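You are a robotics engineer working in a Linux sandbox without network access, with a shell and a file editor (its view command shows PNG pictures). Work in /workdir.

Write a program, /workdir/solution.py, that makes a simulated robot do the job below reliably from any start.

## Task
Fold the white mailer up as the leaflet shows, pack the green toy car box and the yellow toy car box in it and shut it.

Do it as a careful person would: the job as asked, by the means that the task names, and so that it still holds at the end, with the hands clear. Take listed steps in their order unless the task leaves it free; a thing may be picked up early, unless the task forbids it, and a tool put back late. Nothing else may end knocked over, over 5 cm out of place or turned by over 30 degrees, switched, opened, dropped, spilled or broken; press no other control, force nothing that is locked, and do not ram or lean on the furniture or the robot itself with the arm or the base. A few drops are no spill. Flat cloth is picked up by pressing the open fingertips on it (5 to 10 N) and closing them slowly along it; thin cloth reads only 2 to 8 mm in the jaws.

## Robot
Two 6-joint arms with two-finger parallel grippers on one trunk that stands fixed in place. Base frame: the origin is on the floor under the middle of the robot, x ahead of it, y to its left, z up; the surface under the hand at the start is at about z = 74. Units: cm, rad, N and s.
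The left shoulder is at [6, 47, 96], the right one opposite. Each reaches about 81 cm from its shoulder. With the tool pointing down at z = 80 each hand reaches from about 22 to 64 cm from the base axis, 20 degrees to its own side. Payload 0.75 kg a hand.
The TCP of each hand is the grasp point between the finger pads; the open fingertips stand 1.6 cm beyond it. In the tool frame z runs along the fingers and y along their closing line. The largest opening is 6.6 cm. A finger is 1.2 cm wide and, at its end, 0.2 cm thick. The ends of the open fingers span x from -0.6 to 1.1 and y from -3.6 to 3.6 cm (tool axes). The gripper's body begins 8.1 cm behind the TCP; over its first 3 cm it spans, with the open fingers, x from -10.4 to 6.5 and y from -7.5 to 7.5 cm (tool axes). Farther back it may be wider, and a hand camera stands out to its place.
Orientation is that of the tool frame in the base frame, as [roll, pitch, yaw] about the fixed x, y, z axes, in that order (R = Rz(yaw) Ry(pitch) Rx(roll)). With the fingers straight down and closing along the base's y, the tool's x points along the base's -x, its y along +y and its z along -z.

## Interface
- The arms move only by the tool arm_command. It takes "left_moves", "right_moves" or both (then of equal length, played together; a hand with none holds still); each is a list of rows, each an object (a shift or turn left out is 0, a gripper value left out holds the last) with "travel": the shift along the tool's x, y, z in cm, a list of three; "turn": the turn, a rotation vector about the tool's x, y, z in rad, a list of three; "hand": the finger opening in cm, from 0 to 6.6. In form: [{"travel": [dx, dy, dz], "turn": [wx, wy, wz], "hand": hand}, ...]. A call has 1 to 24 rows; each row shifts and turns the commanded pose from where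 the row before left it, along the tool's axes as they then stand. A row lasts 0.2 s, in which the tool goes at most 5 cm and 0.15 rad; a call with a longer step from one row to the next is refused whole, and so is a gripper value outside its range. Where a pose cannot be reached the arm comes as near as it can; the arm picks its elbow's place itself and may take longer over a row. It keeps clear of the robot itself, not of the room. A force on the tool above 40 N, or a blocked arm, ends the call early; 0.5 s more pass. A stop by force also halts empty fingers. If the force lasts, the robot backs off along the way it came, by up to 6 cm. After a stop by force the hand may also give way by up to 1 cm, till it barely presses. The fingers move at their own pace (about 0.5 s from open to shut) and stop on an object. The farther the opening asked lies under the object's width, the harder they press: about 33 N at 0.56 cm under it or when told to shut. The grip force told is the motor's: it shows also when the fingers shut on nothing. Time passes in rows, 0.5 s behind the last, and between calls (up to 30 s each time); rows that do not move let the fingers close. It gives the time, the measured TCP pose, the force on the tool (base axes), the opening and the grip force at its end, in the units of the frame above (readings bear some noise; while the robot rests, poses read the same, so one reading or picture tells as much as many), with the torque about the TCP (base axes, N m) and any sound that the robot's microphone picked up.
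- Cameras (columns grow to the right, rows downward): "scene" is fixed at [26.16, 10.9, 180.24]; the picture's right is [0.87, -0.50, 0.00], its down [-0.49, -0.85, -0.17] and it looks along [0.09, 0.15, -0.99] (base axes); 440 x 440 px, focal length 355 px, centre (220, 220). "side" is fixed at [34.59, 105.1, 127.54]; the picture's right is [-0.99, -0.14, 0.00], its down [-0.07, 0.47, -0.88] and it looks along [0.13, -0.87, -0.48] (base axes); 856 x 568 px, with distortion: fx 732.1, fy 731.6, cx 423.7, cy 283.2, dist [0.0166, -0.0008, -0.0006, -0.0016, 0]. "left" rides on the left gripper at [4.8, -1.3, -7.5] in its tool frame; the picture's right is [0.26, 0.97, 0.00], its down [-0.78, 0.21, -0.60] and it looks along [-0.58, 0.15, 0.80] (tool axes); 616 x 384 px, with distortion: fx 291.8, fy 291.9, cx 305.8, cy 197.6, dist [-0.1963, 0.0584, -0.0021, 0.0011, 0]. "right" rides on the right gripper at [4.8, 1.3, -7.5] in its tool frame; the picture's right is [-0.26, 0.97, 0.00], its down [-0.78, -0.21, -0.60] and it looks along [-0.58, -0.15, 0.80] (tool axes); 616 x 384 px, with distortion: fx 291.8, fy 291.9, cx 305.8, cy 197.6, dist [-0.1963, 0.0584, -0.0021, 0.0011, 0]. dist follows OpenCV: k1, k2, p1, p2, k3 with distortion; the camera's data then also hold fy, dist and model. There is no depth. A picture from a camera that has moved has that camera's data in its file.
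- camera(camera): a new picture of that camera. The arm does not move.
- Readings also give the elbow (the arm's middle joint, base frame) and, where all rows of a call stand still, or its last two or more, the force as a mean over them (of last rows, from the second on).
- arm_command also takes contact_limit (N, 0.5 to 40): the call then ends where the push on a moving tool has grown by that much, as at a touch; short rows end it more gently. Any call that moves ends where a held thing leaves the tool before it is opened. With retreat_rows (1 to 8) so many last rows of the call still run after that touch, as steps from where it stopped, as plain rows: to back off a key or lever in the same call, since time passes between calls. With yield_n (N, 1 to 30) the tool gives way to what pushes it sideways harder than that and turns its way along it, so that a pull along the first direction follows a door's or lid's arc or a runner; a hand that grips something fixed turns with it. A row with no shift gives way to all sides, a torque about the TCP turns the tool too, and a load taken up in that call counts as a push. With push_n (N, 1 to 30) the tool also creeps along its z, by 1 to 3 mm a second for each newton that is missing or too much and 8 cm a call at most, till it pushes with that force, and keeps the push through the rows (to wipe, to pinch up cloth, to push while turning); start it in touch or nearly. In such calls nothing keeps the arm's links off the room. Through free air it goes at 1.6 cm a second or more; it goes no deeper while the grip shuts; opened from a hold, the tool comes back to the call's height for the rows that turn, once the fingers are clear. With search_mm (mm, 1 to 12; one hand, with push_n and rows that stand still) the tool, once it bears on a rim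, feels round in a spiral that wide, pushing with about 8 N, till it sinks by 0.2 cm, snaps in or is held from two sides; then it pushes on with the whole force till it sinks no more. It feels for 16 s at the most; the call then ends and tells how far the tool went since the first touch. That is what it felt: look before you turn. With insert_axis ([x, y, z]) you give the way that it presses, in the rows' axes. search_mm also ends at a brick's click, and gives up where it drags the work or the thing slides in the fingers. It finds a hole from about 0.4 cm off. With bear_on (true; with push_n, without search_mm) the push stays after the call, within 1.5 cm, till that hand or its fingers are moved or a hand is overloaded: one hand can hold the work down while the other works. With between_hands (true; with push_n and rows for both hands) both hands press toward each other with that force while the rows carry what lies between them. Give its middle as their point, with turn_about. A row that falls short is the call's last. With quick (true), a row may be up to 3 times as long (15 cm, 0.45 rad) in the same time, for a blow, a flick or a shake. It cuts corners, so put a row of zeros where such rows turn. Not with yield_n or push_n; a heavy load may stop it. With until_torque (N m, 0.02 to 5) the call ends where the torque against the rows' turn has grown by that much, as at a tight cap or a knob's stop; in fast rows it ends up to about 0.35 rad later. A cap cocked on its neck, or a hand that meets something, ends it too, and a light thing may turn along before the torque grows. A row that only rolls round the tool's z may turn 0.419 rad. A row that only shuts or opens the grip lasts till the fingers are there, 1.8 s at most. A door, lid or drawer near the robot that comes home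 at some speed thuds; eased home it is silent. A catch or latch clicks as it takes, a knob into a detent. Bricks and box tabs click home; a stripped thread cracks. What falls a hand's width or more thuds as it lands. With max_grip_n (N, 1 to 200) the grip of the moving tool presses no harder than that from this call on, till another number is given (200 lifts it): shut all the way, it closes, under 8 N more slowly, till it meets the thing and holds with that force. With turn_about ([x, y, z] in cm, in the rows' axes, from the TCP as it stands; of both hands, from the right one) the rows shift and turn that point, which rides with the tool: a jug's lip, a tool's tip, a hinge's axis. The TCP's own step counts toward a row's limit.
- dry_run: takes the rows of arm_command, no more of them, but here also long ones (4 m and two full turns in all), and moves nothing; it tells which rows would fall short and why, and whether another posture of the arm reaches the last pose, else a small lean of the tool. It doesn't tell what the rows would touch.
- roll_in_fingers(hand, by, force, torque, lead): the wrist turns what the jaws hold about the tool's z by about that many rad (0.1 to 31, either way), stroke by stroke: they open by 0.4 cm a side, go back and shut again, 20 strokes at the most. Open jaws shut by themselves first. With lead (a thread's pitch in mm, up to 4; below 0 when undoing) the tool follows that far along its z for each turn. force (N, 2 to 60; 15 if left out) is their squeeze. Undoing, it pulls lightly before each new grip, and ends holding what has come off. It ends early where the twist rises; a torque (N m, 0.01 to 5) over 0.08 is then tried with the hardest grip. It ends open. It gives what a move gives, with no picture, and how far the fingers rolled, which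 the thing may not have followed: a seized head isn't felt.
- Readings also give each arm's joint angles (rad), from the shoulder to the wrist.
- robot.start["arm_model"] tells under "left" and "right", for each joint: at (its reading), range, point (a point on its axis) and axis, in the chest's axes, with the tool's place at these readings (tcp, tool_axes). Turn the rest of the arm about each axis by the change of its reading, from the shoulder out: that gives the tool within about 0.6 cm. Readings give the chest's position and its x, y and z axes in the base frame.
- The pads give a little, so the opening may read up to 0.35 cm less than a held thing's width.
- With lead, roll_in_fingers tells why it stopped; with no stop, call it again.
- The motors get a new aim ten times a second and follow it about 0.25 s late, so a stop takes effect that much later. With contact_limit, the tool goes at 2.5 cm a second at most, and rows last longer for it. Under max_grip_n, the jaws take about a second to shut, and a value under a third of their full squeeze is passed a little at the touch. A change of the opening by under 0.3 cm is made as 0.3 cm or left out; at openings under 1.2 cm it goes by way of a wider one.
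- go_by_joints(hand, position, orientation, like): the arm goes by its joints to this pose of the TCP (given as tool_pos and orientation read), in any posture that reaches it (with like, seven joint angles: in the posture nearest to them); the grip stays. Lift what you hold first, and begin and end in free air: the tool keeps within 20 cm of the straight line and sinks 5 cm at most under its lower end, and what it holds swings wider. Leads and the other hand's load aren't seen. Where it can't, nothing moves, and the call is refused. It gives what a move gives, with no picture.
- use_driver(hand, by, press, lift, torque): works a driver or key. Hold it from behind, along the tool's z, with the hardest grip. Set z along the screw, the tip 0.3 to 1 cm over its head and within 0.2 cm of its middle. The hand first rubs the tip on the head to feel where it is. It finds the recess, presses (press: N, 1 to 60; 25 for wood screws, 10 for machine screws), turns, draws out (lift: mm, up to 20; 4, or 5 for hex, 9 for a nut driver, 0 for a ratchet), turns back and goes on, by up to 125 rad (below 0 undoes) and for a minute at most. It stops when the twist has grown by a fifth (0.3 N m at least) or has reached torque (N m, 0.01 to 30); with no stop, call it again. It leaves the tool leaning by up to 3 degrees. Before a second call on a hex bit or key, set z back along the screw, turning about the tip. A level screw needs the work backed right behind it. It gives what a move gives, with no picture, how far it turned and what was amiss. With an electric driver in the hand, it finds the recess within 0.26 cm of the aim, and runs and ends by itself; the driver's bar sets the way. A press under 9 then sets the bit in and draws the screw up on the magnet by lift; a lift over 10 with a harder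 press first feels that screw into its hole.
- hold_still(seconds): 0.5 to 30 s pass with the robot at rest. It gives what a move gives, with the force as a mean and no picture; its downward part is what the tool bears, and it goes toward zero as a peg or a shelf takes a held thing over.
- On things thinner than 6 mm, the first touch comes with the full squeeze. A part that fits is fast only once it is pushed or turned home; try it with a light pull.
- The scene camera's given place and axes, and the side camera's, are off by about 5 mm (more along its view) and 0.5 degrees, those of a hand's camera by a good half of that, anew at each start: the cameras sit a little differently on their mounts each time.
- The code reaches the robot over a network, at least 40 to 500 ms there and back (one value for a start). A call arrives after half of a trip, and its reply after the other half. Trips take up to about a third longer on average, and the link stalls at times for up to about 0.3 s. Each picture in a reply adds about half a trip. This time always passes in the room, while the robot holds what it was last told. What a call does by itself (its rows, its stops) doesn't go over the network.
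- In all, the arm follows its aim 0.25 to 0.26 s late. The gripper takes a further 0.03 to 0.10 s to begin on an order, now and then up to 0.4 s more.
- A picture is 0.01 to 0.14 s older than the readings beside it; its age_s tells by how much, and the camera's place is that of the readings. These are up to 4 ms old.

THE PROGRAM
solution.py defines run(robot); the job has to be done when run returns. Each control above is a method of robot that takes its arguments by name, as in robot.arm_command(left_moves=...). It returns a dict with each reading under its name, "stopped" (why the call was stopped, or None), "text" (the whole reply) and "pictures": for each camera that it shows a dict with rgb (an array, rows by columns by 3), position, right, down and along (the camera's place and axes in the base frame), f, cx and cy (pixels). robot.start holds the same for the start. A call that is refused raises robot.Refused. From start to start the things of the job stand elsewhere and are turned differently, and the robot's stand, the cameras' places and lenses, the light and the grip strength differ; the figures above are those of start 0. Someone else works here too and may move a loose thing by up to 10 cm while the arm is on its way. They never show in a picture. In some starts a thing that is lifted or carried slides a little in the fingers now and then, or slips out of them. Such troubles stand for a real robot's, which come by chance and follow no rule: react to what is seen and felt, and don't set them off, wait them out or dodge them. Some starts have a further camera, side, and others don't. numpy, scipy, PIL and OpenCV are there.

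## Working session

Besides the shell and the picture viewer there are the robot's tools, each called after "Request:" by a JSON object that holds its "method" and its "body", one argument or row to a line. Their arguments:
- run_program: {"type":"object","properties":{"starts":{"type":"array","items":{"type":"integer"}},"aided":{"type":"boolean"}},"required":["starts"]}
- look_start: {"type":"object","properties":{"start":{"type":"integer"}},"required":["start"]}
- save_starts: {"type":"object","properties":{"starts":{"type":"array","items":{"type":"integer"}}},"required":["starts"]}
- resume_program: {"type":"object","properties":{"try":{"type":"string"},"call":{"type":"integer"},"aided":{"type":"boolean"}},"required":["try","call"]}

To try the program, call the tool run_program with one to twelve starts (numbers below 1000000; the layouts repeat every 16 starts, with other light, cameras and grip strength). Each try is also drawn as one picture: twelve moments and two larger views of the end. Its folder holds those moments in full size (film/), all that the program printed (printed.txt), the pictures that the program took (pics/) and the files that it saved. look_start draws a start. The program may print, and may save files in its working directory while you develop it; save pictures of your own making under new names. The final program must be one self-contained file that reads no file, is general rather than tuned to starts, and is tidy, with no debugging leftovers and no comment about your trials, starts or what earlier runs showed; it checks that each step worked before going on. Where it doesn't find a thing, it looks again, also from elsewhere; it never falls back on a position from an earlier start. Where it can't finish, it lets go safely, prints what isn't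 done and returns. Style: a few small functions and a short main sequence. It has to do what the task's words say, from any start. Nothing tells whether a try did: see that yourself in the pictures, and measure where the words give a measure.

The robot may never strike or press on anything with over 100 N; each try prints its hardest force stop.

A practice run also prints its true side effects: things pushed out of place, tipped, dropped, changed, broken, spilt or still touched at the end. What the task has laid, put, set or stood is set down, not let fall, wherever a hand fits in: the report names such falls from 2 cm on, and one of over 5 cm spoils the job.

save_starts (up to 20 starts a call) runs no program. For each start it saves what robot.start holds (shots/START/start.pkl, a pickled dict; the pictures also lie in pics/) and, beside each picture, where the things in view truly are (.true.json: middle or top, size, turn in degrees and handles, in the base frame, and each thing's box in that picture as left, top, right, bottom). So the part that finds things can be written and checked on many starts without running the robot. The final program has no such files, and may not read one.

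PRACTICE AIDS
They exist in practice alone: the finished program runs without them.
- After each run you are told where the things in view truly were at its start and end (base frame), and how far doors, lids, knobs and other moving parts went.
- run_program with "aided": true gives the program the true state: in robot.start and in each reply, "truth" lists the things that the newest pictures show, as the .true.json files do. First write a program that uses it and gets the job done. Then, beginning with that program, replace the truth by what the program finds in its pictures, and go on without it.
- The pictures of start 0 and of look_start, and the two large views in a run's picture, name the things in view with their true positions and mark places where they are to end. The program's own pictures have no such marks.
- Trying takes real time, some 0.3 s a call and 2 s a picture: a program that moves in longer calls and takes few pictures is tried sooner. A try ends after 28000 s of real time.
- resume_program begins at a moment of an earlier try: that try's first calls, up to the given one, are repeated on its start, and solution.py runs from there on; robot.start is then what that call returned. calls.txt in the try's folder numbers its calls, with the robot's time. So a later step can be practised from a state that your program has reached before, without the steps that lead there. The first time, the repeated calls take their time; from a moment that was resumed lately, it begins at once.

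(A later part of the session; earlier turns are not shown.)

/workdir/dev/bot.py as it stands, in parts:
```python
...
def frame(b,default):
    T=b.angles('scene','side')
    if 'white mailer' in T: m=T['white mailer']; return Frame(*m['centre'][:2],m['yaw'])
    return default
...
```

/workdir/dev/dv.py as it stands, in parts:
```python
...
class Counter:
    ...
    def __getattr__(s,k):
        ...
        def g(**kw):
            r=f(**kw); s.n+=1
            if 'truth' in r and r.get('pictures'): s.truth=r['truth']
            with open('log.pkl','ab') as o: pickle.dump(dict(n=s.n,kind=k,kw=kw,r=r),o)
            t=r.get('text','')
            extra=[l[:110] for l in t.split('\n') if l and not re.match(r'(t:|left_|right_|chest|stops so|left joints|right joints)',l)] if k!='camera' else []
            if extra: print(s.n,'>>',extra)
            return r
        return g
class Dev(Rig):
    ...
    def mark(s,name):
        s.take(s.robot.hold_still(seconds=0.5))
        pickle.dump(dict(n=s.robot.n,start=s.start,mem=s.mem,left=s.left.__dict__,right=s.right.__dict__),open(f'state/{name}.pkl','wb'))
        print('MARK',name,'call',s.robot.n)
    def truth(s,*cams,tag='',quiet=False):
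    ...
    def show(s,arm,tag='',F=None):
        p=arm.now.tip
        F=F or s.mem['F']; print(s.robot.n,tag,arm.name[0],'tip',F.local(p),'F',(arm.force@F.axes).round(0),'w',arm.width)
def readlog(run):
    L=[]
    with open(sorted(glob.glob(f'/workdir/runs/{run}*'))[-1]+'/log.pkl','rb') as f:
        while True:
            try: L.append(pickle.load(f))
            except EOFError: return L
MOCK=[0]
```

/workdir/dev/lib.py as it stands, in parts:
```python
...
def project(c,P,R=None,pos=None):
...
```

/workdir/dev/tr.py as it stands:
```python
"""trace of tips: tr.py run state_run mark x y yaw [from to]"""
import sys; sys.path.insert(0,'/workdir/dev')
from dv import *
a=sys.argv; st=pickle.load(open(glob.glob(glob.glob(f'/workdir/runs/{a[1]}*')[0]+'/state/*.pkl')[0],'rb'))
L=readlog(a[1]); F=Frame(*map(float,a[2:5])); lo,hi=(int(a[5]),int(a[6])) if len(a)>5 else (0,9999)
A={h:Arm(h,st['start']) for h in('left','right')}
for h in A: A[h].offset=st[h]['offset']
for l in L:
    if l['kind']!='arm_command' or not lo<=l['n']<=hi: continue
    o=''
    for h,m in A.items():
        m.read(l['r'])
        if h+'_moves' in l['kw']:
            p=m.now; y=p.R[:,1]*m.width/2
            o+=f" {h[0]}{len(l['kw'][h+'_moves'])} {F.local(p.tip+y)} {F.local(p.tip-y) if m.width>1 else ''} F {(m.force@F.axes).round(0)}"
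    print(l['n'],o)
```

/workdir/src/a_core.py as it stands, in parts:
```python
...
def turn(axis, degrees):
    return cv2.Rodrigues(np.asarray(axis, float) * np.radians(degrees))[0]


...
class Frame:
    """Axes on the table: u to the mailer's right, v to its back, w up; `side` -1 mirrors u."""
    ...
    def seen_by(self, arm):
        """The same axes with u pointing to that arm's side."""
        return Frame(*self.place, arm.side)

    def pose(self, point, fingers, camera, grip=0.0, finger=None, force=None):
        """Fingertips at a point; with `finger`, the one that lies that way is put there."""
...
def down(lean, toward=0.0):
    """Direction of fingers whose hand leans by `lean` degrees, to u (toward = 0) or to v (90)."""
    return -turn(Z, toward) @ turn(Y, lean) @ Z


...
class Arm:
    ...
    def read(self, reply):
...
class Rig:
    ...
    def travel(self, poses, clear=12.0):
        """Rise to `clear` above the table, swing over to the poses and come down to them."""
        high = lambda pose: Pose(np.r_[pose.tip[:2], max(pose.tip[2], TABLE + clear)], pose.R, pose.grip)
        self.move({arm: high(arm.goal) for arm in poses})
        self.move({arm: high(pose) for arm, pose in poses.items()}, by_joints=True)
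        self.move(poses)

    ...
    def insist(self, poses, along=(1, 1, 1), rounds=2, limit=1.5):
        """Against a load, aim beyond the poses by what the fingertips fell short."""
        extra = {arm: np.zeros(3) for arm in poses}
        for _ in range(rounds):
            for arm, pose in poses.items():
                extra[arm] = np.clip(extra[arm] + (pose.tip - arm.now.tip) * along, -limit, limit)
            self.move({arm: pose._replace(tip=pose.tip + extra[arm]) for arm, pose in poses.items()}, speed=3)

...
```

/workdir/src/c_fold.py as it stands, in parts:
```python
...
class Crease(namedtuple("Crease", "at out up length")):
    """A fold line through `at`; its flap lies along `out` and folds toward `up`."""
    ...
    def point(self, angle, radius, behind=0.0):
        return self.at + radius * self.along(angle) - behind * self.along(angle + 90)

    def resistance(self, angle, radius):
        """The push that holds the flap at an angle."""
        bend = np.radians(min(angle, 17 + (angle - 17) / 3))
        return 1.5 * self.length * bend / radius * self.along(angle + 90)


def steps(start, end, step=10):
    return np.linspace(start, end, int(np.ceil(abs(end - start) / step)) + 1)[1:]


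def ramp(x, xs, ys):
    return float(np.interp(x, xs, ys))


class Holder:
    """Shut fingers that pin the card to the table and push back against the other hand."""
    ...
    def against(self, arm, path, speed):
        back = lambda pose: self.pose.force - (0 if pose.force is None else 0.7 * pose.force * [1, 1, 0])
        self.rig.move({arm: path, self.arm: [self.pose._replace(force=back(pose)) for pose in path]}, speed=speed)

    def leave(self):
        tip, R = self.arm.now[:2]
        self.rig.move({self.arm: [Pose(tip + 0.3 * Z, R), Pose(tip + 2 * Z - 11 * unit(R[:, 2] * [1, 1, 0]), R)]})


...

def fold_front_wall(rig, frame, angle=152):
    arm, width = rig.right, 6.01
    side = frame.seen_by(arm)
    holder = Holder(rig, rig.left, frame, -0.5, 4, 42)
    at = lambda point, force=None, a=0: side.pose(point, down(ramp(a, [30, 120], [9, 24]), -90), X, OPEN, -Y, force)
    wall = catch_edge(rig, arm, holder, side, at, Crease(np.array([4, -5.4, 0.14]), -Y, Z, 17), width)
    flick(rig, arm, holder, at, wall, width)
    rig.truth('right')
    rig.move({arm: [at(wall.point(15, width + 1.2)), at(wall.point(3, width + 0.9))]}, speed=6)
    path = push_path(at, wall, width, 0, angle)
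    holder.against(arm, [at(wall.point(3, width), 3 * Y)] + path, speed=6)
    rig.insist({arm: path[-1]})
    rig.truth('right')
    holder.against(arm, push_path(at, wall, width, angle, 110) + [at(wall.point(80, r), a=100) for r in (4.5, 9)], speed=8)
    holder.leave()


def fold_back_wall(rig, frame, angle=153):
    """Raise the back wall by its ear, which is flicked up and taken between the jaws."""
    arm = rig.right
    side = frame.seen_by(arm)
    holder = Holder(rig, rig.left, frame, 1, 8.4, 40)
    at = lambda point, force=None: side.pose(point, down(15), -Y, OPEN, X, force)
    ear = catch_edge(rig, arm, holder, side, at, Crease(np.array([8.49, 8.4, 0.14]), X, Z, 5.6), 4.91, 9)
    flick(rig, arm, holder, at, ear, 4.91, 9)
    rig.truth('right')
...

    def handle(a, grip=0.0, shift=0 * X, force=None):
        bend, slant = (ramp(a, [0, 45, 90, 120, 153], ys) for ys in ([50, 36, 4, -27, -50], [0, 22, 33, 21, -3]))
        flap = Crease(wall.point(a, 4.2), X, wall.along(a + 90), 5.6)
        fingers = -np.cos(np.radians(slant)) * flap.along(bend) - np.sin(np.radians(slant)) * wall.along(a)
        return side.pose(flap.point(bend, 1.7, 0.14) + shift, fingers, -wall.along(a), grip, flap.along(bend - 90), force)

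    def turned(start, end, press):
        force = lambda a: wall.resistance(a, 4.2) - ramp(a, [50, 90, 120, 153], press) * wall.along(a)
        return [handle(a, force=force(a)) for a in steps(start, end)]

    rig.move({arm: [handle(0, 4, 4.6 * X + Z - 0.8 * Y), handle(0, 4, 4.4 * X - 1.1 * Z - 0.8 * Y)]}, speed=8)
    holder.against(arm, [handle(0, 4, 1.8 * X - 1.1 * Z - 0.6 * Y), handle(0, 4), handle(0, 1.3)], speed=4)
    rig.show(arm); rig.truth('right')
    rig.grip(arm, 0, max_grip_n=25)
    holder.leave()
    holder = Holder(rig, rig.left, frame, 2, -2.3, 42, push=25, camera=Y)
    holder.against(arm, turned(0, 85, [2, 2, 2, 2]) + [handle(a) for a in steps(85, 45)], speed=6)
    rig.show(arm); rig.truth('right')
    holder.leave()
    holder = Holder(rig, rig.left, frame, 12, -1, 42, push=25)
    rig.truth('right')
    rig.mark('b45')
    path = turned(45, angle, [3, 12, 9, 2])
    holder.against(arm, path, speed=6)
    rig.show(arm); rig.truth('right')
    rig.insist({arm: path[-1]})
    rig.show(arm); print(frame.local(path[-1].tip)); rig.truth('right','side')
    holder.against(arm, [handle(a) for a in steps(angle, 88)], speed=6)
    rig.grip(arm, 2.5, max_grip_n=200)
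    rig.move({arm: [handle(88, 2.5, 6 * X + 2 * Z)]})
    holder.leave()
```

```bash
cd /workdir; for r in 015 016 017 018; do echo == $r; grep -h " T " runs/${r}*/printed.txt | cut -c1-110 | tail -22; done; python3 dev/mont.py last side 2 250 50 750 450 0.9
```

```text
== 015
34  T [55.4, 10.7, 74.2] -178.0  bw:5 rfe:1 riw:85 tf:1
36 rel T [55.4, 10.7, 74.2] -178.0  bw:5 rfe:1 riw:85 tf:1
39 at 70 T [55.4, 10.7, 74.2] -178.0  bw:5 rfe:1 riw:85 tf:1
41 rel T [55.4, 10.7, 74.2] -178.0  bw:5 rfe:1 riw:85 tf:1
43 at 90 T [55.4, 10.7, 74.2] -178.0  bw:5 rfe:1 riw:85 tf:1
45 rel T [55.4, 10.7, 74.2] -178.0  bw:5 rfe:1 riw:85 rwt:-1 tf:1
48 at 90 T [55.4, 10.6, 74.2] -178.0  bw:5 rfe:1 riw:85 rwt:-1 tf:1
50 rel T [55.4, 10.6, 74.2] -178.0  bw:5 rfe:1 riw:85 rwt:-1 tf:1
52 at 110 T [55.4, 10.6, 74.2] -178.0  bw:5 rfe:1 riw:85 rwt:-1 tf:1
54 rel T [55.4, 10.6, 74.2] -178.0  bw:5 rfe:1 riw:85 rwt:-1 tf:1
56 at 130 T [55.4, 10.6, 74.2] -178.0  bw:5 low:1 rfe:1 riw:85 rwt:-1
58 rel T [55.4, 10.6, 74.2] -178.0  bw:5 rfe:1 riw:85 rwt:-1 tf:1
60 at 150 T [55.4, 10.6, 74.2] -178.0  bw:5 low:1 rfe:1 riw:85 rwt:-1
62 rel T [55.4, 10.6, 74.2] -178.0  bw:5 rfe:1 riw:85 rwt:-1 tf:1
64 at 165 T [55.4, 10.6, 74.2] -178.0  bw:5 low:1 rfe:1 riw:85 rwt:-1
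66 rel T [55.4, 10.6, 74.2] -178.0  bw:5 rfe:1 riw:85 rwt:-1 tf:1
68 later T [55.4, 10.6, 74.2] -178.0  bw:5 rfe:1 riw:85 rwt:-1 tf:1
== 016
28  T [32.2, 14.5, 74.2] -96.0  riw:27
36  T [32.2, 14.5, 74.2] -96.0  lbe:50 riw:27
38 rel T [32.2, 14.5, 74.2] -96.0  lbe:22 riw:27
41 at 70 T [32.3, 14.6, 74.2] -97.0  lbe:81 riw:27
43 rel T [32.3, 14.6, 74.2] -97.0  lbe:54 riw:27
45 at 90 T [32.3, 14.6, 74.2] -97.0  lbe:98 riw:27
47 rel T [32.3, 14.6, 74.2] -97.0  lbe:55 riw:27
50 at 90 T [32.3, 14.6, 74.2] -97.0  lbe:96 riw:27
52 rel T [32.3, 14.6, 74.2] -97.0  lbe:56 riw:27
54 at 110 T [32.3, 14.6, 74.2] -97.0  lbe:110 riw:27
56 rel T [32.3, 14.6, 74.2] -97.0  lbe:63 riw:27
58 at 130 T [32.3, 14.6, 74.2] -97.0  lbe:128 riw:27
60 rel T [32.3, 14.6, 74.2] -97.0  lbe:74 riw:27
62 at 150 T [32.3, 14.6, 74.2] -97.0  lbe:150 riw:27
64 rel T [32.3, 14.6, 74.2] -97.0  lbe:89 riw:27
66 at 165 T [32.3, 14.6, 74.2] -97.0  lbe:165 riw:27
68 rel T [32.3, 14.6, 74.2] -97.0  lbe:102 riw:27
70 later T [32.3, 14.6, 74.2] -97.0  lbe:102 riw:27
== 017
4  T [32.3, 14.4, 74.1] -96.0  
21  T [36.1, 5.5, 74.2] -93.0  
29  T [36.5, 4.7, 74.2] -93.0  
== 018
4  T [32.3, 14.4, 74.1] -96.0  
23  T [36.3, 5.0, 74.2] -92.0  
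/workdir/runs/026_start14 2 (360, 900, 3)
```

View /workdir/view/a.png

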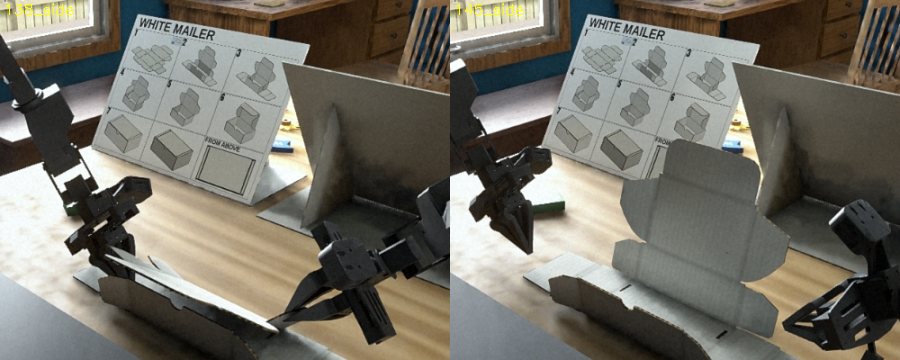

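```bash
cd /workdir; cat > src/b_model.py <<'E'


# ---------------------------------------------------------------- the mailer

CARD = 0.28
Panel = namedtuple("Panel", "parent hinge out outline")


def cut_pattern():
    """Each panel of the flat blank: what it hangs on, where, which way it lies, and its outline."""
    both = lambda half: half + [(-u, v) for u, v in half[::-1]]
    along = lambda half: half + [(u, -v) for u, v in half[::-1]]
    ear = [(8.49, 5.6), (12.92, 5.6), (13.4, 6.05), (13.4, 9.62), (10.9, 11.04), (8.49, 11.2)]
    panels = {
        "base": Panel(None, 0, X, both([(8.83, -5.4), (8.83, 5.4)])),
        "front wall": Panel("base", 5.4, -Y, both([(0.55, -10.5), (1.08, -11.41), (8.49, -11.41), (8.49, -5.4)])),
        "back wall": Panel("base", 5.4, Y, both([(8.49, 5.4), (8.49, 11.5)])),
        "lid": Panel("back wall", 11.5, Y, both([(7.7, 11.5), (7.7, 21.9)])),
        "tuck": Panel("lid", 21.9, Y, both([(7.24, 21.9), (7.24, 25.4), (6.94, 26.32), (6.24, 27.09), (5.25, 27.43)])),
    }
    for hand, side in (("right", 1), ("left", -1)):
        for name, parent, hinge, outline in [
            ("front ear", "front wall", 8.49, [(u, -v) for u, v in ear]),
            ("back ear", "back wall", 8.49, ear),
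            ("wing", "lid", 7.7, [(7.7, 11.7), (9.0, 11.95), (10.3, 12.8), (11.6, 14.2), (12.86, 16.15), (12.86, 19.42), (7.7, 21.22)]),
            ("outer wall", "base", 8.83, along([(8.83, 5.49), (14.95, 5.49)])),
            ("wall top", f"{hand} outer wall", 14.95, along([(14.95, 5.09), (15.61, 5.06)])),
            ("inner wall", f"{hand} wall top", 15.61, along([(15.61, 5.06), (21.31, 4.78), (21.31, 3.7), (21.6, 3.6), (21.6, 1.9), (21.31, 1.8)])),
        ]:
            panels[f"{hand} {name}"] = Panel(parent, hinge, side * X, [(side * u, v) for u, v in outline])
    return panels


PANELS = cut_pattern()


def place_panels(folds):
    """Rotation and shift of each panel in the mailer's axes, for fold angles in degrees."""
    placed = {"base": (np.eye(3), np.zeros(3))}
    for name, panel in list(PANELS.items())[1:]:
        R, shift = placed[panel.parent]
        pivot, fold = panel.hinge * panel.out + CARD / 2 * Z, turn(np.cross(panel.out, Z), folds.get(name, 0.0))
        placed[name] = R @ fold, shift + R @ (pivot - fold @ pivot)
    return placed
E
sed -i '/^CARD = 0.28$/d' src/c_fold.py
cat >> dev/dv.py <<'E'
import json
sys.path.insert(0,'/workdir/dev')
import lib as _lib
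def tfolds(T):
    if isinstance(T,list): T={t['name'].replace('white mailer ',''):t for t in T}
    return {k.replace('lid wing','wing').replace('tuck flap','tuck'):t['now'] for k,t in T.items() if 'now' in t}
def overlay(pic,F,folds,col=(0,0,255),im=None,s=2):
    if im is None: im=cv2.resize(np.array(pic['rgb'])[...,::-1].copy(),None,fx=s,fy=s,interpolation=cv2.INTER_CUBIC)
    for n,(R,t) in place_panels(folds).items():
        P=np.array([[u,v,.14] for u,v in PANELS[n].outline])@R.T+t
        q=(_lib.project(pic,F(P))+.5)*s-.5
        cv2.polylines(im,[np.clip(q*16,-1e6,1e6).astype('i4')],True,col,1,cv2.LINE_AA,4)
    return im
E
cat > /tmp/a.py <<'E'
import sys; sys.path.insert(0,'/workdir/dev')
from dv import *
L={l['n']:l for l in readlog('026')}
p=L[109]['r']['pictures']['side']; F=Frame(37.8,5.3,-89)
print(L[108]['r']['truth'][0], tfolds(L[108]['r']['truth']),tfolds(L[109]['r']['truth']))
im=overlay(p,F,{'front wall':80,'back wall':127},s=3); overlay(p,F,{'front wall':80,'back wall':146},(0,255,0),im,s=3)
cv2.imwrite('/workdir/view/a.png',im[700:1350,800:2000])
E
python3 /tmp/a.py
```

```text
{'name': 'white mailer', 'centre': [37.8, 5.3, 74.1], 'size': [17.6, 10.8, 0.3], 'yaw': -89.0, 'tilt': 0, 'foot_top_z': [74.0, 74.3]} {'right back ear': -47.4, 'left outer wall': -0.0, 'left wall top': 0.4, 'left back ear': -13.3, 'left front ear': -11.5, 'right outer wall': 0.0, 'left inner wall': 0.0, 'left wing': -7.5, 'right wall top': 0.1, 'right wing': 0.1, 'right inner wall': -0.0, 'right front ear': -11.5} {'right back ear': -47.5, 'left outer wall': -0.0, 'left wall top': 0.4, 'left back ear': -14.8, 'left front ear': -11.5, 'right outer wall': 0.0, 'left inner wall': 0.0, 'left wing': -7.5, 'right wall top': 0.1, 'right wing': 0.1, 'right inner wall': -0.0, 'right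 front ear': -11.5}
```

View /workdir/view/a.png

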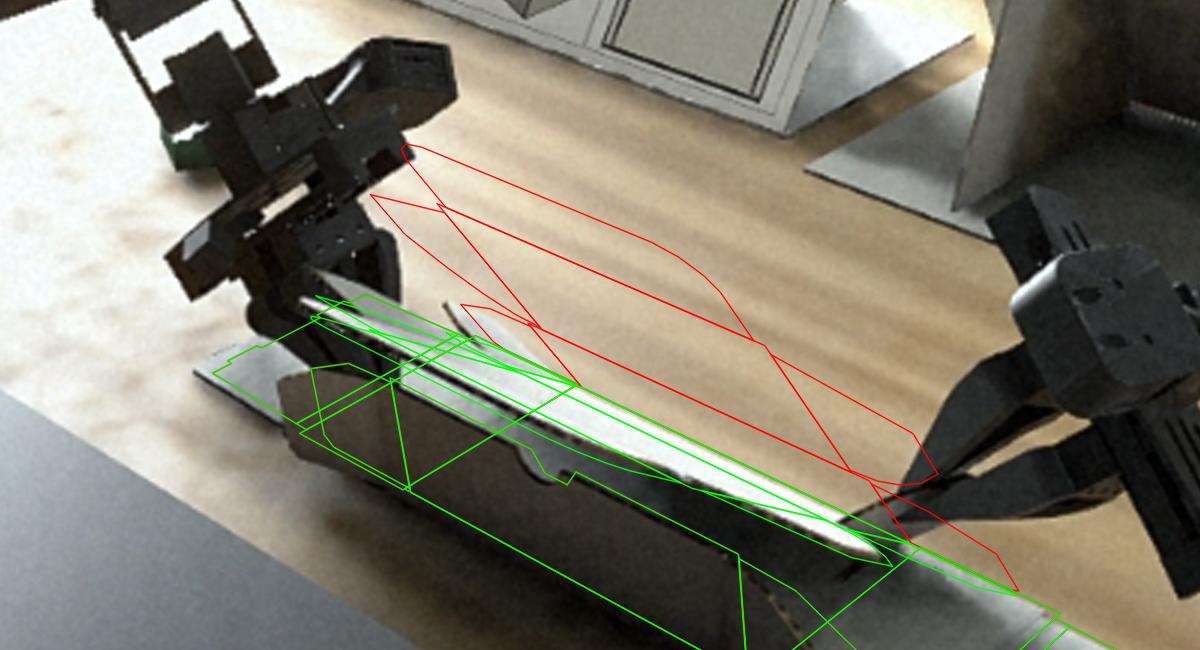

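```bash
cd /workdir
python3 - <<'E'
s=open('src/c_fold.py').read()
s=s.replace("def fold_front_wall(rig, frame, angle=152)","def fold_front_wall(rig, frame, angle=162)")
s=s.replace("def fold_back_wall(rig, frame, angle=153)","def fold_back_wall(rig, frame, angle=168)")
s=s.replace("[0, 45, 90, 120, 153], ys) for ys in ([50, 36, 4, -27, -50], [0, 22, 33, 21, -3])","[0, 45, 90, 120, 150, 170], ys) for ys in ([50, 36, 4, -27, -48, -52], [0, 22, 33, 21, -2, -14])")
s=s.replace("frame, 12, -1, 42, push=25)","frame, 14.2, -1, 42, push=25)")
s=s.replace("    rig.mark('b45')\n","")
s=s.replace("    rig.show(arm); rig.truth('right')\n    rig.grip","    rig.grip").replace("    rig.show(arm); rig.truth('right')\n    holder.leave()","    holder.leave()").replace("push=25)\n    rig.truth('right')\n","push=25)\n").replace("    rig.show(arm); rig.truth('right')\n    rig.insist","    rig.insist")
open('src/c_fold.py','w').write(s)
E
cat > solution.py <<'E'
import sys; sys.path.insert(0,'/workdir/dev')
from dv import *
def run(robot):
    b=Dev(robot,('019','front')); L,R=b.arms
    F=b.mem['F']=Frame(37.5,5.1,-89)
    fold_front_wall(b,F); b.truth('right','scene'); F=b.mem['F']
    b.mark('front')
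    fold_back_wall(b,F); b.truth('right','scene')
    b.mark('back')
E
python3 dev/mock.py | grep -i 'mock\|fail\|error'
```

```text
Traceback (most recent call last):
  File "/workdir/dev/mock.py", line 80, in <module>
    ns={}; exec(src,ns); ns['run'](M); print('mock done',M.n,'calls',M.rows,'rows')
                         ~~~~~~~~~^^^
  File "<string>", line 8, in run
  File "/workdir/src/c_fold.py", line 128, in fold_back_wall
    holder.against(arm, path, speed=6)
    ~~~~~~~~~~~~~~^^^^^^^^^^^^^^^^^^^^
  File "/workdir/src/c_fold.py", line 42, in against
    self.rig.move({arm: path, self.arm: [self.pose._replace(force=back(pose)) for pose in path]}, speed=speed)
    ~~~~~~~~~~~~~^^^^^^^^^^^^^^^^^^^^^^^^^^^^^^^^^^^^^^^^^^^^^^^^^^^^^^^^^^^^^^^^^^^^^^^^^^^^^^^^^^^^^^^^^^^^^
  File "/workdir/src/a_core.py", line 227, in move
    tracks[arm] += self.leg(arm, tracks[arm][-1], a, b, count, by_joints)
                   ~~~~~~~~^^^^^^^^^^^^^^^^^^^^^^^^^^^^^^^^^^^^^^^^^^^^^^
  File "/workdir/src/a_core.py", line 250, in leg
    raise Failure(f"the {arm.name} arm cannot reach {b.tip.round()} {q.round(2)}")
dv.Failure: the right arm cannot reach [39. -4. 76.] [ 0.61  0.9   1.34  0.96  1.05 -3.02]
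```

```bash
cd /workdir; python3 - <<'E'
s=open('src/c_fold.py').read()
i=s.index("    def handle("); j=s.index("    def turned(")
s=s[:i]+'''    def handle(a, grip=0.0, shift=0 * X, force=None):
        bend, slant = (ramp(a, [0, 45, 90, 120, 150], ys) for ys in ([50, 36, 4, -27, -49], [0, 22, 33, 21, -3]))
        flap, held = (Crease(wall.point(b, 4.2), X, wall.along(b + 90), 5.6) for b in (a, min(a, 150)))
        upright = wall.along(min(a, 150))
        fingers = -np.cos(np.radians(slant)) * held.along(bend) - np.sin(np.radians(slant)) * upright
        return side.pose(flap.point(bend, 1.7, 0.14) + shift, fingers, -upright, grip, held.along(bend - 90), force)

'''+s[j:]
open('src/c_fold.py','w').write(s)
E
python3 dev/mock.py | grep -i 'mock\|fail\|error'
```

```text
mock done 111 calls 352 rows
```

Request:
{"method": "resume_program", "body": {
  "try": "019_start14",
  "call": 45,
  "aided": true
}}

```text
start 14: the program ran to its end; ended at 187 s after 66 calls; force stops 0; side effects: none; picture: runs/027_start14/film.png
truly, at the start (base frame, cm): white mailer middle [32.3, 14.4, 74.1], turned -96.0 degrees; green toy car box middle [49.6, 42.4, 74.9], turned -28.0 degrees; white mailer inside top [32.7, 14.4, 74.3], turned -96.0 degrees; yellow toy car box middle [38.9, -11.4, 74.9], turned 20.0 degrees; white mailer right inner wall middle [30.2, -4.1, 74.1], turned to 0.0 degrees (shut 90.0, open 0.0); white mailer right wall top middle [30.6, -0.8, 74.1], turned to 0.0 degrees (shut 90.0, open 0.0); white mailer right back ear middle [39.3, 2.7, 74.1], turned to 0.0 degrees (shut 90.0, open 0.0); white mailer right outer wall middle [31.0, 2.6, 74.1], turned to -0.0 degrees (shut 90.0, open 0.0); white mailer right lid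 wing middle [47.8, 2.7, 74.1], turned to 0.0 degrees (shut 90.0, open 0.0); white mailer right front ear middle [22.8, 4.6, 74.1], turned to -0.0 degrees (shut 90.0, open 0.0); white mailer back wall middle [40.7, 13.5, 74.1], turned to -0.0 degrees (shut 90.0, open 0.0); white mailer lid middle [48.9, 12.6, 74.1], turned to -0.0 degrees (shut 90.0, open 0.0); white mailer front wall middle [23.9, 15.4, 74.1], turned to 0.0 degrees (shut 90.0, open 0.0); white mailer left inner wall middle [34.4, 32.9, 74.1], turned to 0.0 degrees (shut 90.0, open 0.0); white mailer left wall top middle [34.0, 29.6, 74.1], turned to 0.0 degrees (shut 90.0, open 0.0); white mailer left back ear middle [41.8, 24.3, 74.1], turned to 0.0 degrees (shut 90.0, open 0.0)
truly, at the end (base frame, cm): white mailer middle [38.5, 5.4, 74.2], turned -88.0 degrees; green toy car box middle [49.6, 42.4, 74.9], turned -28.0 degrees; white mailer inside top [38.9, 5.4, 74.3], turned -88.0 degrees; yellow toy car box middle [27.0, -24.1, 74.9], turned 0.0 degrees; white mailer right inner wall middle [39.0, -13.2, 74.2], turned to -0.0 degrees (shut 90.0, open 0.0); white mailer right wall top middle [38.9, -9.9, 74.2], turned to 0.1 degrees (shut 90.0, open 0.0); white mailer right back ear middle [44.9, -5.3, 77.0], turned to -6.2 degrees (shut 90.0, open 0.0); white mailer left inner wall middle [38.0, 24.0, 74.2], turned to 0.2 degrees (shut 90.0, open 0.0); white mailer right outer wall middle [38.8, -6.5, 74.2], turned to 0.0 degrees (shut 90.0, open 0.0); white mailer right lid wing middle [46.0, -4.3, 85.4], turned to 0.0 degrees (shut 90.0, open 0.0); white mailer left wall top middle [38.1, 20.7, 74.2], turned to 1.3 degrees (shut 90.0, open 0.0); white mailer right front ear middle [31.7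, -5.2, 76.9], turned to -34.9 degrees (shut 90.0, open 0.0); white mailer left outer wall middle [38.2, 17.3, 74.2], turned to -0.0 degrees (shut 90.0, open 0.0); white mailer left front ear middle [31.2, 15.7, 76.9], turned to -34.9 degrees (shut 90.0, open 0.0); white mailer left back ear middle [44.5, 16.4, 77.0], turned to -10.5 degrees (shut 90.0, open 0.0); white mailer back wall middle [44.4, 5.6, 77.2], turned to 80.6 degrees (shut 90.0, open 0.0)
truly, parts that move: white mailer right inner wall turns from 90 (shut) to 0 (open) degrees: 0 at the start, 0 to 0 on the way, -0 at the end; white mailer right wall top turns from 90 (shut) to 0 (open) degrees: 0 at the start, 0 to 0.1 on the way, 0.1 at the end; white mailer right back ear turns from 90 (shut) to 0 (open) degrees: 0 at the start, -48.8 to 50 on the way, -6.2 at the end; white mailer right outer wall turns from 90 (shut) to 0 (open) degrees: -0 at the start, -0 to 1.6 on the way, 0 at the end; white mailer right lid wing turns from 90 (shut) to 0 (open) degrees: 0 at the start, 0 to 0 on the way, 0 at the end; white mailer right front ear turns from 90 (shut) to 0 (open) degrees: -0 at the start, -70.6 to -0 on the way, -34.9 at the end; white mailer back wall turns from 90 (shut) to 0 (open) degrees: -0 at the start, -0 to 138.8 on the way, 80.6 at the end; white mailer lid turns from 90 (shut) to 0 (open) degrees: -0 at the start, -0 to -0 on the way, -0 at the end
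floor [ 0.2  -0.94 -0.11]
edge [ 0.06 -0.45 -0.06]
58  T [37.3, 5.3, 74.1] -88.0  fw:8
63  T [38.0, 5.6, 74.1] -88.0  fw:158 lfe:-70 rfe:-70
67  T [38.0, 5.6, 74.1] -88.0  fw:85 lfe:-35 rfe:-35
MARK front call 68
floor [ 1.01 -0.05  0.04]
edge [ 0.16 -0.04  0.03]
81  T [38.0, 5.5, 74.2] -88.0  fw:85 rbe:20
102  r tip [9.69 2.3  3.12] F [ 7.  3. 28.] w 0.21
[9.66 1.58 2.4 ]
104  T [38.2, 5.4, 74.1] -89.0  lbe:-24 lfe:-35 lwt:2 rbe:-45 rfe:-35 row:1
110  T [38.5, 5.4, 74.2] -88.0  bw:81 lbe:-10 lfe:-35 lwt:1 rbe:-6 rfe:-35
MARK back call 111
```

```bash
cd /workdir
cat >> src/c_fold.py <<'E'


def fold_back_ear(rig, arm, holder, frame, angle=158):
    """Swing the ear out from under the lid's wing, then push it on from the front."""
    side = frame.seen_by(arm)

    def sweep(fingers, height, start, end):
        ear = Crease(np.array([8.49, 5.65, height]), X, -Y, 5.6)
        force = lambda a: ear.resistance(max(a, 0), 3.8)
        return [side.pose(ear.point(a, 3.8, 0.5), fingers, X, force=force(a)) for a in steps(start, end, 15)]

    first = sweep(down(45), 2.2, -55, 100)
    aside = lambda pose: Pose(pose.tip + side.axes @ [6, 0, 4], pose.R, 0)
    rig.travel({arm: aside(first[0])}, clear=8)
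    holder.against(arm, first + first[-2:-5:-1] + [aside(first[-4])], speed=8)
    rig.truth(arm.name)
    second = sweep(down(25, -90), 1.8, 10, angle)
    above = lambda pose: Pose(pose.tip + side.axes @ [0, -3, 7], pose.R, 0)
    rig.travel({arm: above(second[0])}, clear=9)
    holder.against(arm, second, speed=8)
    rig.insist({arm: second[-1]})
    rig.show(arm); rig.truth(arm.name)
    holder.against(arm, second[-2:-7:-1] + [above(second[-6])], speed=8)
    rig.truth(arm.name)


def fold_front_ear(rig, arm, holder, frame, angle=152):
    """Sweep the ear in with one finger and pinch it toward the front wall with the other."""
    side = frame.seen_by(arm)
    ear = Crease(np.array([8.49, -5.5, 2.6]), X, Y, 5.6)

    def at(a):
        point = ear.point(a, 3.8) + ramp(a, [0, 90], [0, 0.7]) * X + ramp(a, [0, 90, 130], [-1, 0, 0.15]) * Y
        gap = ramp(a, [40, 65], [0, 1]) * (point[1] + ramp(a, [110, angle], [7.2, 5.6]))
        return side.pose(point, down(20), X, gap, Y, ear.resistance(max(a, 0), 3.8) * [1, a < 120, 1])

    path = [at(a) for a in steps(-75, angle, 15)]
    rig.travel({arm: path[0]}, clear=8)
    holder.against(arm, path, speed=8)
    rig.show(arm); rig.truth(arm.name)
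    holder.against(arm, [at(a) for a in steps(angle, 70, 15)] + [at(70)._replace(tip=at(70).tip + side.axes @ [2, 0, 6], force=None)], speed=8)
    rig.truth(arm.name)
E
cat > solution.py <<'E'
import sys; sys.path.insert(0,'/workdir/dev')
from dv import *
def run(robot):
    b=Dev(robot,('027','back')); L,R=b.arms
    b.mem['F']=Frame(38.5,5.4,-88)
    for arm,other in((R,L),(L,R)):
        F=b.mem['F']; H=Holder(b,other,F,14,-1,35)
        fold_back_ear(b,arm,H,F); fold_front_ear(b,arm,H,F); H.leave()
    b.truth('side','scene')
    b.mark('ears')
E
python3 dev/mock.py | grep -i 'mock\|fail\|error'
```

```text
mock done 168 calls 360 rows
```

Request:
{"method": "resume_program", "body": {
  "try": "027_start14",
  "call": 111,
  "aided": true
}}

```text
start 14: the program ran to its end; ended at 302 s after 57 calls; force stops 0; side effects: none; picture: runs/028_start14/film.png
truly, at the start (base frame, cm): white mailer middle [32.3, 14.4, 74.1], turned -96.0 degrees; green toy car box middle [49.6, 42.4, 74.9], turned -28.0 degrees; white mailer inside top [32.7, 14.4, 74.3], turned -96.0 degrees; yellow toy car box middle [38.9, -11.4, 74.9], turned 20.0 degrees; white mailer right inner wall middle [30.2, -4.1, 74.1], turned to 0.0 degrees (shut 90.0, open 0.0); white mailer right wall top middle [30.6, -0.8, 74.1], turned to 0.0 degrees (shut 90.0, open 0.0); white mailer right back ear middle [39.3, 2.7, 74.1], turned to 0.0 degrees (shut 90.0, open 0.0); white mailer right outer wall middle [31.0, 2.6, 74.1], turned to -0.0 degrees (shut 90.0, open 0.0); white mailer right lid wing middle [47.8, 2.7, 74.1], turned to 0.0 degrees (shut 90.0, open 0.0); white mailer right front ear middle [22.8, 4.6, 74.1], turned to -0.0 degrees (shut 90.0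, open 0.0); white mailer back wall middle [40.7, 13.5, 74.1], turned to -0.0 degrees (shut 90.0, open 0.0); white mailer lid middle [48.9, 12.6, 74.1], turned to -0.0 degrees (shut 90.0, open 0.0); white mailer front wall middle [23.9, 15.4, 74.1], turned to 0.0 degrees (shut 90.0, open 0.0); white mailer left inner wall middle [34.4, 32.9, 74.1], turned to 0.0 degrees (shut 90.0, open 0.0); white mailer left wall top middle [34.0, 29.6, 74.1], turned to 0.0 degrees (shut 90.0, open 0.0); white mailer left back ear middle [41.8, 24.3, 74.1], turned to 0.0 degrees (shut 90.0, open 0.0)
truly, at the end (base frame, cm): white mailer middle [34.4, 12.5, 74.2], turned -96.0 degrees; green toy car box middle [49.6, 42.4, 74.9], turned -28.0 degrees; white mailer inside top [34.8, 12.5, 74.3], turned -96.0 degrees; yellow toy car box middle [27.0, -24.1, 74.9], turned 0.0 degrees; white mailer right inner wall middle [32.4, -6.0, 74.2], turned to 0.0 degrees (shut 90.0, open 0.0); white mailer left front ear middle [30.1, 23.9, 77.2], turned to 4.5 degrees (shut 90.0, open 0.0); white mailer right wall top middle [32.8, -2.7, 74.2], turned to 0.4 degrees (shut 90.0, open 0.0); white mailer left outer wall middle [35.6, 24.4, 74.2], turned to -0.6 degrees (shut 90.0, open 0.0); white mailer left wall top middle [35.9, 27.7, 74.2], turned to 1.2 degrees (shut 90.0, open 0.0); white mailer right outer wall middle [33.1, 0.7, 74.1], turned to 0.3 degrees (shut 90.0, open 0.0); white mailer left inner wall middle [36.3, 31.0, 74.3], turned to 1.2 degrees (shut 90.0, open 0.0); white mailer front wall middle [28.7, 13.1, 77.2], turned to 85.0 degrees (shut 90.0, open 0.0); white mailer right back ear middle [40.8, 1.0, 76.2], turned to 10.1 degrees (shut 90.0, open 0.0); white mailer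 right front ear middle [26.3, 2.8, 76.9], turned to -34.8 degrees (shut 90.0, open 0.0); white mailer left back ear middle [43.4, 22.5, 75.7], turned to -5.0 degrees (shut 90.0, open 0.0); white mailer right lid wing middle [48.0, 1.1, 80.6], turned to 0.0 degrees (shut 90.0, open 0.0)
truly, parts that move: white mailer right inner wall turns from 90 (shut) to 0 (open) degrees: 0 at the start, 0 to 0 on the way, 0 at the end; white mailer right wall top turns from 90 (shut) to 0 (open) degrees: 0 at the start, 0 to 0.4 on the way, 0.4 at the end; white mailer right back ear turns from 90 (shut) to 0 (open) degrees: 0 at the start, -48.8 to 50 on the way, 10.1 at the end; white mailer right outer wall turns from 90 (shut) to 0 (open) degrees: -0 at the start, -0 to 1.6 on the way, 0.3 at the end; white mailer right lid wing turns from 90 (shut) to 0 (open) degrees: 0 at the start, 0 to 0 on the way, 0 at the end; white mailer right front ear turns from 90 (shut) to 0 (open) degrees: -0 at the start, -70.6 to -0 on the way, -34.8 at the end; white mailer back wall turns from 90 (shut) to 0 (open) degrees: -0 at the start, -0 to 138.8 on the way, 34.9 at the end; white mailer lid turns from 90 (shut) to 0 (open) degrees: -0 at the start, -0.5 to -0 on the way, -0.5 at the end
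120  T [38.5, 5.4, 74.2] -89.0  lbe:-10 lfe:-35 lwt:1 rbe:45 rfe:-35
125 >> ['stopped in row 13 (right hand): the arm was blocked; the commanded pose is now the measured one']
127  r tip [4.62 4.22 1.81] F [-8.  7. -3.] w 0.0
128  T [32.2, 12.6, 74.4] -89.0 3 bw:21 lbe:-2 lfe:-35 lwt:1
130  T [32.1, 12.6, 74.2] -89.0  bw:24 lbe:-2 lfe:-35 lwt:1 rbe:10
134  r tip [12.7   1.58  3.05] F [ 6. -3.  1.] w 2.0
135  T [32.1, 12.6, 74.2] -89.0  bw:32 lbe:-3 lfe:-35 lwt:1 rbe:10 rfe:-35
137  T [32.1, 12.6, 74.2] -89.0  bw:32 fw:84 lbe:-3 lfe:-35 lwt:1
147  T [32.1, 12.7, 74.2] -89.0  fw:84 lbe:-4 lfe:-35 lwt:1 rbe:10 rfe:-35
154  l tip [-4.99  3.82  1.75] F [-5. -2.  2.] w 0.0
155  T [32.2, 12.8, 74.2] -89.0  bw:32 fw:84 lbe:-4 lfe:-35 lwt:1 rbe:10 rfe:-35
157  T [32.2, 12.9, 74.2] -89.0  bw:32 fw:84 lbe:-4 lfe:-35 lwt:1 rbe:10 rfe:-35
161  l tip [-5.36 -4.74  2.71] F [-5. -3.  2.] w 1.98
162  T [34.1, 12.4, 74.2] -95.0  bw:35 fw:101 lbe:-6 lfe:5 liw:1 low:-2 lwt:1 rbe:10 rfe:-35
164  T [34.3, 12.4, 74.2] -96.0  bw:35 fw:85 lfe:4 liw:1 low:-1 lwt:1 rbe:10 rfe:-35
167  T [34.4, 12.5, 74.2] -96.0  fw:85 lbe:-5 lfe:4 liw:1 low:-1 lwt:1 rbe:10 rfe:-35
MARK ears call 168
```

```bash
cd /workdir; python3 dev/tr.py 028 38.5 5.4 -88 115 129; python3 dev/mont.py last right 2 0.8 0:2; python3 - <<'E'
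import sys; sys.path.insert(0,'dev')
from dv import *
for l in readlog('028'):
    if 119<=l['n']<=127 and l['kind']=='arm_command': print(l['n'],l['r']['t'],l['r']['right_joint angles'])
E
```

```text
115  l5 [-14.17  -1.2    0.19]  F [-6. -8. 30.]
116  r1 [16.29  2.53  8.16] [16.54  4.98  8.06] F [-2.  4. -5.]
117  r10 [16.95  8.49  7.95]  F [ 2. -6.  2.]
118  r1 [17.18  8.48  6.12]  F [ 1. -3.  2.]
119  l23 [-14.17  -1.2    0.19]  F [-6. -7. 26.] r23 [17.01  2.82  6.11]  F [-3.  5. -3.]
121  r1 [16.97  2.9   9.09]  F [ 0.  1. -4.]
122  r24 [15.05 -0.66  6.11]  F [ 5. -4.  2.]
123  r8 [12.29  1.59  9.02]  F [ 6. -4.  1.]
124  r1 [12.2   1.37  8.52]  F [0. 0. 2.]
125  l14 [-14.19  -1.21   0.24]  F [-2. -2.  5.] r14 [13.14  8.57  3.38]  F [-5.  7. -1.]
126  r20 [4.88 4.91 1.22]  F [12. -3.  4.]
127  r2 [4.68 4.15 1.81]  F [-8.  7. -3.]
129  l14 [-14.26  -0.97   0.29]  F [ 2.  3. 13.] r14 [ 9.39 -0.88  9.12]  F [-6.  4. -3.]
/workdir/runs/028_start14 2 (307, 986, 3)
119 204.0 [0.499, 0.578, 0.0, 1.843, 1.248, 0.686, -2.005]
121 205.2 [0.499, 0.508, 0.0, 1.845, 1.19, 0.707, -1.922]
122 210.8 [0.876, 0.557, 0.0, 1.616, -0.049, 0.777, -0.67]
123 213.1 [0.998, 0.574, 0.0, 1.539, -0.459, 0.801, -0.255]
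124 214.0 [1.0, 0.576, 0.0, 1.553, -0.457, 0.78, -0.26]
125 217.2 [0.908, 0.812, 0.0, 1.318, -0.538, 0.803, -0.194]
126 221.8 [1.033, 0.958, 0.0, 1.096, -0.482, 0.846, -0.218]
127 222.9 [1.042, 0.934, 0.0, 1.124, -0.471, 0.84, -0.227]
```

View /workdir/view/a.png

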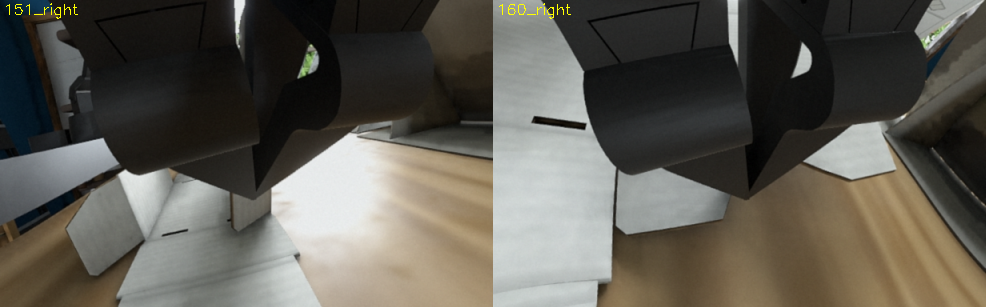

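```bash
cd /workdir; python3 - <<'E'
s=open('src/c_fold.py').read()
i=s.index("def fold_back_ear(")
s=s[:i]+'''def fold_ear(rig, arm, holder, frame, end, angle=158):
    """Sweep the front (end = -1) or back (1) ear in with shut fingers, low enough to pass under the lid's wing."""
    side = frame.seen_by(arm)
    ear = Crease(np.array([8.49, 5.6 * end, 1.6]), X, -end * Y, 5.6)

    def at(a, shift=0 * X):
        radius = ramp(a, [60, 130], [3.7, 3.0])
        fingers = down(50, ramp(a, [60, 140], [0, -12 * end]))
        return side.pose(ear.point(a, radius, 0.5) + shift, fingers, X, force=ear.resistance(max(a, 0), radius))

    path = [at(a) for a in steps(-80, angle, 15)]
    rig.travel({arm: at(-65, 6 * X + 3 * Z)}, clear=8)
    holder.against(arm, path, speed=8)
    rig.insist({arm: path[-1]})
    rig.show(arm); rig.truth(arm.name)
    holder.against(arm, path[-2:-7:-1] + [at(70, 7 * X + 3 * Z)._replace(force=None)], speed=8)
    rig.truth(arm.name)
'''
open('src/c_fold.py','w').write(s)
s=open('dev/dv.py').read()
s=s.replace("""            if extra: print(s.n,'>>',extra)
""","""            if extra: print(s.n,'>>',extra)
            if STRICT[0] and r.get('stopped'): raise SystemExit('stopped')
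""").replace("MOCK=[0]","MOCK=[0]; STRICT=[0]")
open('dev/dv.py','w').write(s)
E
sed -i 's/fold_back_ear(b,arm,H,F); fold_front_ear(b,arm,H,F)/fold_ear(b,arm,H,F,1); fold_ear(b,arm,H,F,-1)/' solution.py
python3 dev/mock.py | grep -i 'mock\|fail\|error'
```

```text
mock done 160 calls 274 rows
```

Request:
{"method": "resume_program", "body": {
  "try": "027_start14",
  "call": 111,
  "aided": true
}}

```text
start 14: the program crashed; ended at 247 s after 31 calls; force stops 0; side effects: swap mailer right side is still touched; picture: runs/029_start14/film.png
truly, at the start (base frame, cm): white mailer middle [32.3, 14.4, 74.1], turned -96.0 degrees; green toy car box middle [49.6, 42.4, 74.9], turned -28.0 degrees; white mailer inside top [32.7, 14.4, 74.3], turned -96.0 degrees; yellow toy car box middle [38.9, -11.4, 74.9], turned 20.0 degrees; white mailer right inner wall middle [30.2, -4.1, 74.1], turned to 0.0 degrees (shut 90.0, open 0.0); white mailer right wall top middle [30.6, -0.8, 74.1], turned to 0.0 degrees (shut 90.0, open 0.0); white mailer right back ear middle [39.3, 2.7, 74.1], turned to 0.0 degrees (shut 90.0, open 0.0); white mailer right outer wall middle [31.0, 2.6, 74.1], turned to -0.0 degrees (shut 90.0, open 0.0); white mailer right lid wing middle [47.8, 2.7, 74.1], turned to 0.0 degrees (shut 90.0, open 0.0); white mailer right front ear middle [22.8, 4.6, 74.1], turned to -0.0 degrees (shut 90.0, open 0.0); white mailer back wall middle [40.7, 13.5, 74.1], turned to -0.0 degrees (shut 90.0, open 0.0); white mailer lid middle [48.9, 12.6, 74.1], turned to -0.0 degrees (shut 90.0, open 0.0); white mailer front wall middle [23.9, 15.4, 74.1], turned to 0.0 degrees (shut 90.0, open 0.0); white mailer left inner wall middle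 [34.4, 32.9, 74.1], turned to 0.0 degrees (shut 90.0, open 0.0); white mailer left wall top middle [34.0, 29.6, 74.1], turned to 0.0 degrees (shut 90.0, open 0.0); white mailer left back ear middle [41.8, 24.3, 74.1], turned to 0.0 degrees (shut 90.0, open 0.0)
truly, at the end (base frame, cm): white mailer middle [43.6, 7.5, 74.2], turned -69.0 degrees; green toy car box middle [49.6, 42.4, 74.9], turned -28.0 degrees; white mailer inside top [44.0, 7.7, 74.3], turned -69.0 degrees; yellow toy car box middle [27.0, -24.1, 74.9], turned 0.0 degrees; white mailer right wall top middle [49.1, -6.7, 74.1], turned to 0.5 degrees (shut 90.0, open 0.0); white mailer right outer wall middle [47.9, -3.6, 74.1], turned to -0.0 degrees (shut 90.0, open 0.0); white mailer right inner wall middle [50.4, -9.8, 74.2], turned to -0.0 degrees (shut 90.0, open 0.0); white mailer left back ear middle [45.8, 20.0, 76.8], turned to -10.5 degrees (shut 90.0, open 0.0); white mailer right back ear middle [50.3, 1.0, 77.6], turned to 89.7 degrees (shut 90.0, open 0.0); white mailer left lid wing middle [47.9, 19.9, 85.1], turned to 0.1 degrees (shut 90.0, open 0.0); white mailer right front ear middle [40.1, -4.4, 76.9], turned to -54.6 degrees (shut 90.0, open 0.0); white mailer left wall top middle [38.1, 21.8, 74.2], turned to 1.2 degrees (shut 90.0, open 0.0); white mailer left inner wall middle [36.9, 24.9, 74.2], turned to 0.1 degrees (shut 90.0, open 0.0); white mailer left outer wall middle [39.3, 18.6, 74.2], turned to -0.0 degrees (shut 90.0, open 0.0); white mailer right lid wing middle [55.1, 1.3, 85.1], turned to 0.6 degrees (shut 90.0, open 0.0); white mailer front wall middle [38.3, 5.5, 77.2], turned to 84.8 degrees (shut 90.0, open 0.0)
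truly, parts that move: white mailer right inner wall turns from 90 (shut) to 0 (open) degrees: 0 at the start, 0 to 0 on the way, -0 at the end; white mailer right wall top turns from 90 (shut) to 0 (open) degrees: 0 at the start, 0 to 0.5 on the way, 0.5 at the end; white mailer right back ear turns from 90 (shut) to 0 (open) degrees: 0 at the start, -6.2 to 168.7 on the way, 89.7 at the end; white mailer right outer wall turns from 90 (shut) to 0 (open) degrees: -0 at the start, -0 to -0 on the way, -0 at the end; white mailer right lid wing turns from 90 (shut) to 0 (open) degrees: 0 at the start, 0 to 0.6 on the way, 0.6 at the end; white mailer right front ear turns from 90 (shut) to 0 (open) degrees: -0 at the start, -71.4 to -0 on the way, -54.6 at the end; white mailer back wall turns from 90 (shut) to 0 (open) degrees: -0 at the start, -0 to 80.6 on the way, 74.4 at the end; white mailer lid turns from 90 (shut) to 0 (open) degrees: -0 at the start, -0 to -0 on the way, -0 at the end
121  r tip [6.17 4.17 1.55] F [ 1. -1. -4.] w 0.0
122  T [38.5, 5.4, 74.4] -88.0 2 bw:73 lbe:-10 lfe:-35 low:2 lwt:1 rbe:159 rfe:-35
124  T [38.5, 5.4, 74.2] -88.0  lbe:-10 lfe:-35 lwt:1 rbe:90 rfe:-35 rlw:1
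130  r tip [ 6.   -4.04  1.47] F [-4.  5. -5.] w 0.0
131  T [43.7, 7.5, 74.2] -69.0  bw:74 fw:85 lbe:-10 lfe:-34 lwt:1 rbe:90 rfe:-55
133  T [43.7, 7.5, 74.2] -69.0  bw:74 fw:85 lbe:-10 lfe:-34 lwt:1 rfe:-55
Traceback (most recent call last):
  File "solution.py", line 8, in run
    fold_ear(b,arm,H,F,1); fold_ear(b,arm,H,F,-1); H.leave()
    ~~~~~~~~^^^^^^^^^^^^^
  File "/workdir/src/c_fold.py", line 150, in fold_ear
    holder.against(arm, path, speed=8)
    ~~~~~~~~~~~~~~^^^^^^^^^^^^^^^^^^^^
  File "/workdir/src/c_fold.py", line 42, in against
    self.rig.move({arm: path, self.arm: [self.pose._replace(force=back(pose)) for pose in path]}, speed=speed)
    ~~~~~~~~~~~~~^^^^^^^^^^^^^^^^^^^^^^^^^^^^^^^^^^^^^^^^^^^^^^^^^^^^^^^^^^^^^^^^^^^^^^^^^^^^^^^^^^^^^^^^^^^^^
  File "/workdir/src/a_core.py", line 227, in move
    tracks[arm] += self.leg(arm, tracks[arm][-1], a, b, count, by_joints)
                   ~~~~~~~~^^^^^^^^^^^^^^^^^^^^^^^^^^^^^^^^^^^^^^^^^^^^^^
  File "/workdir/src/a_core.py", line 250, in leg
    raise Failure(f"the {arm.name} arm cannot reach {b.tip.round()} {q.round(2)}")
dv.Failure: the left arm cannot reach [44. 15. 76.] [ 0.58  0.63  2.1   2.29  0.52 -3.05]
```

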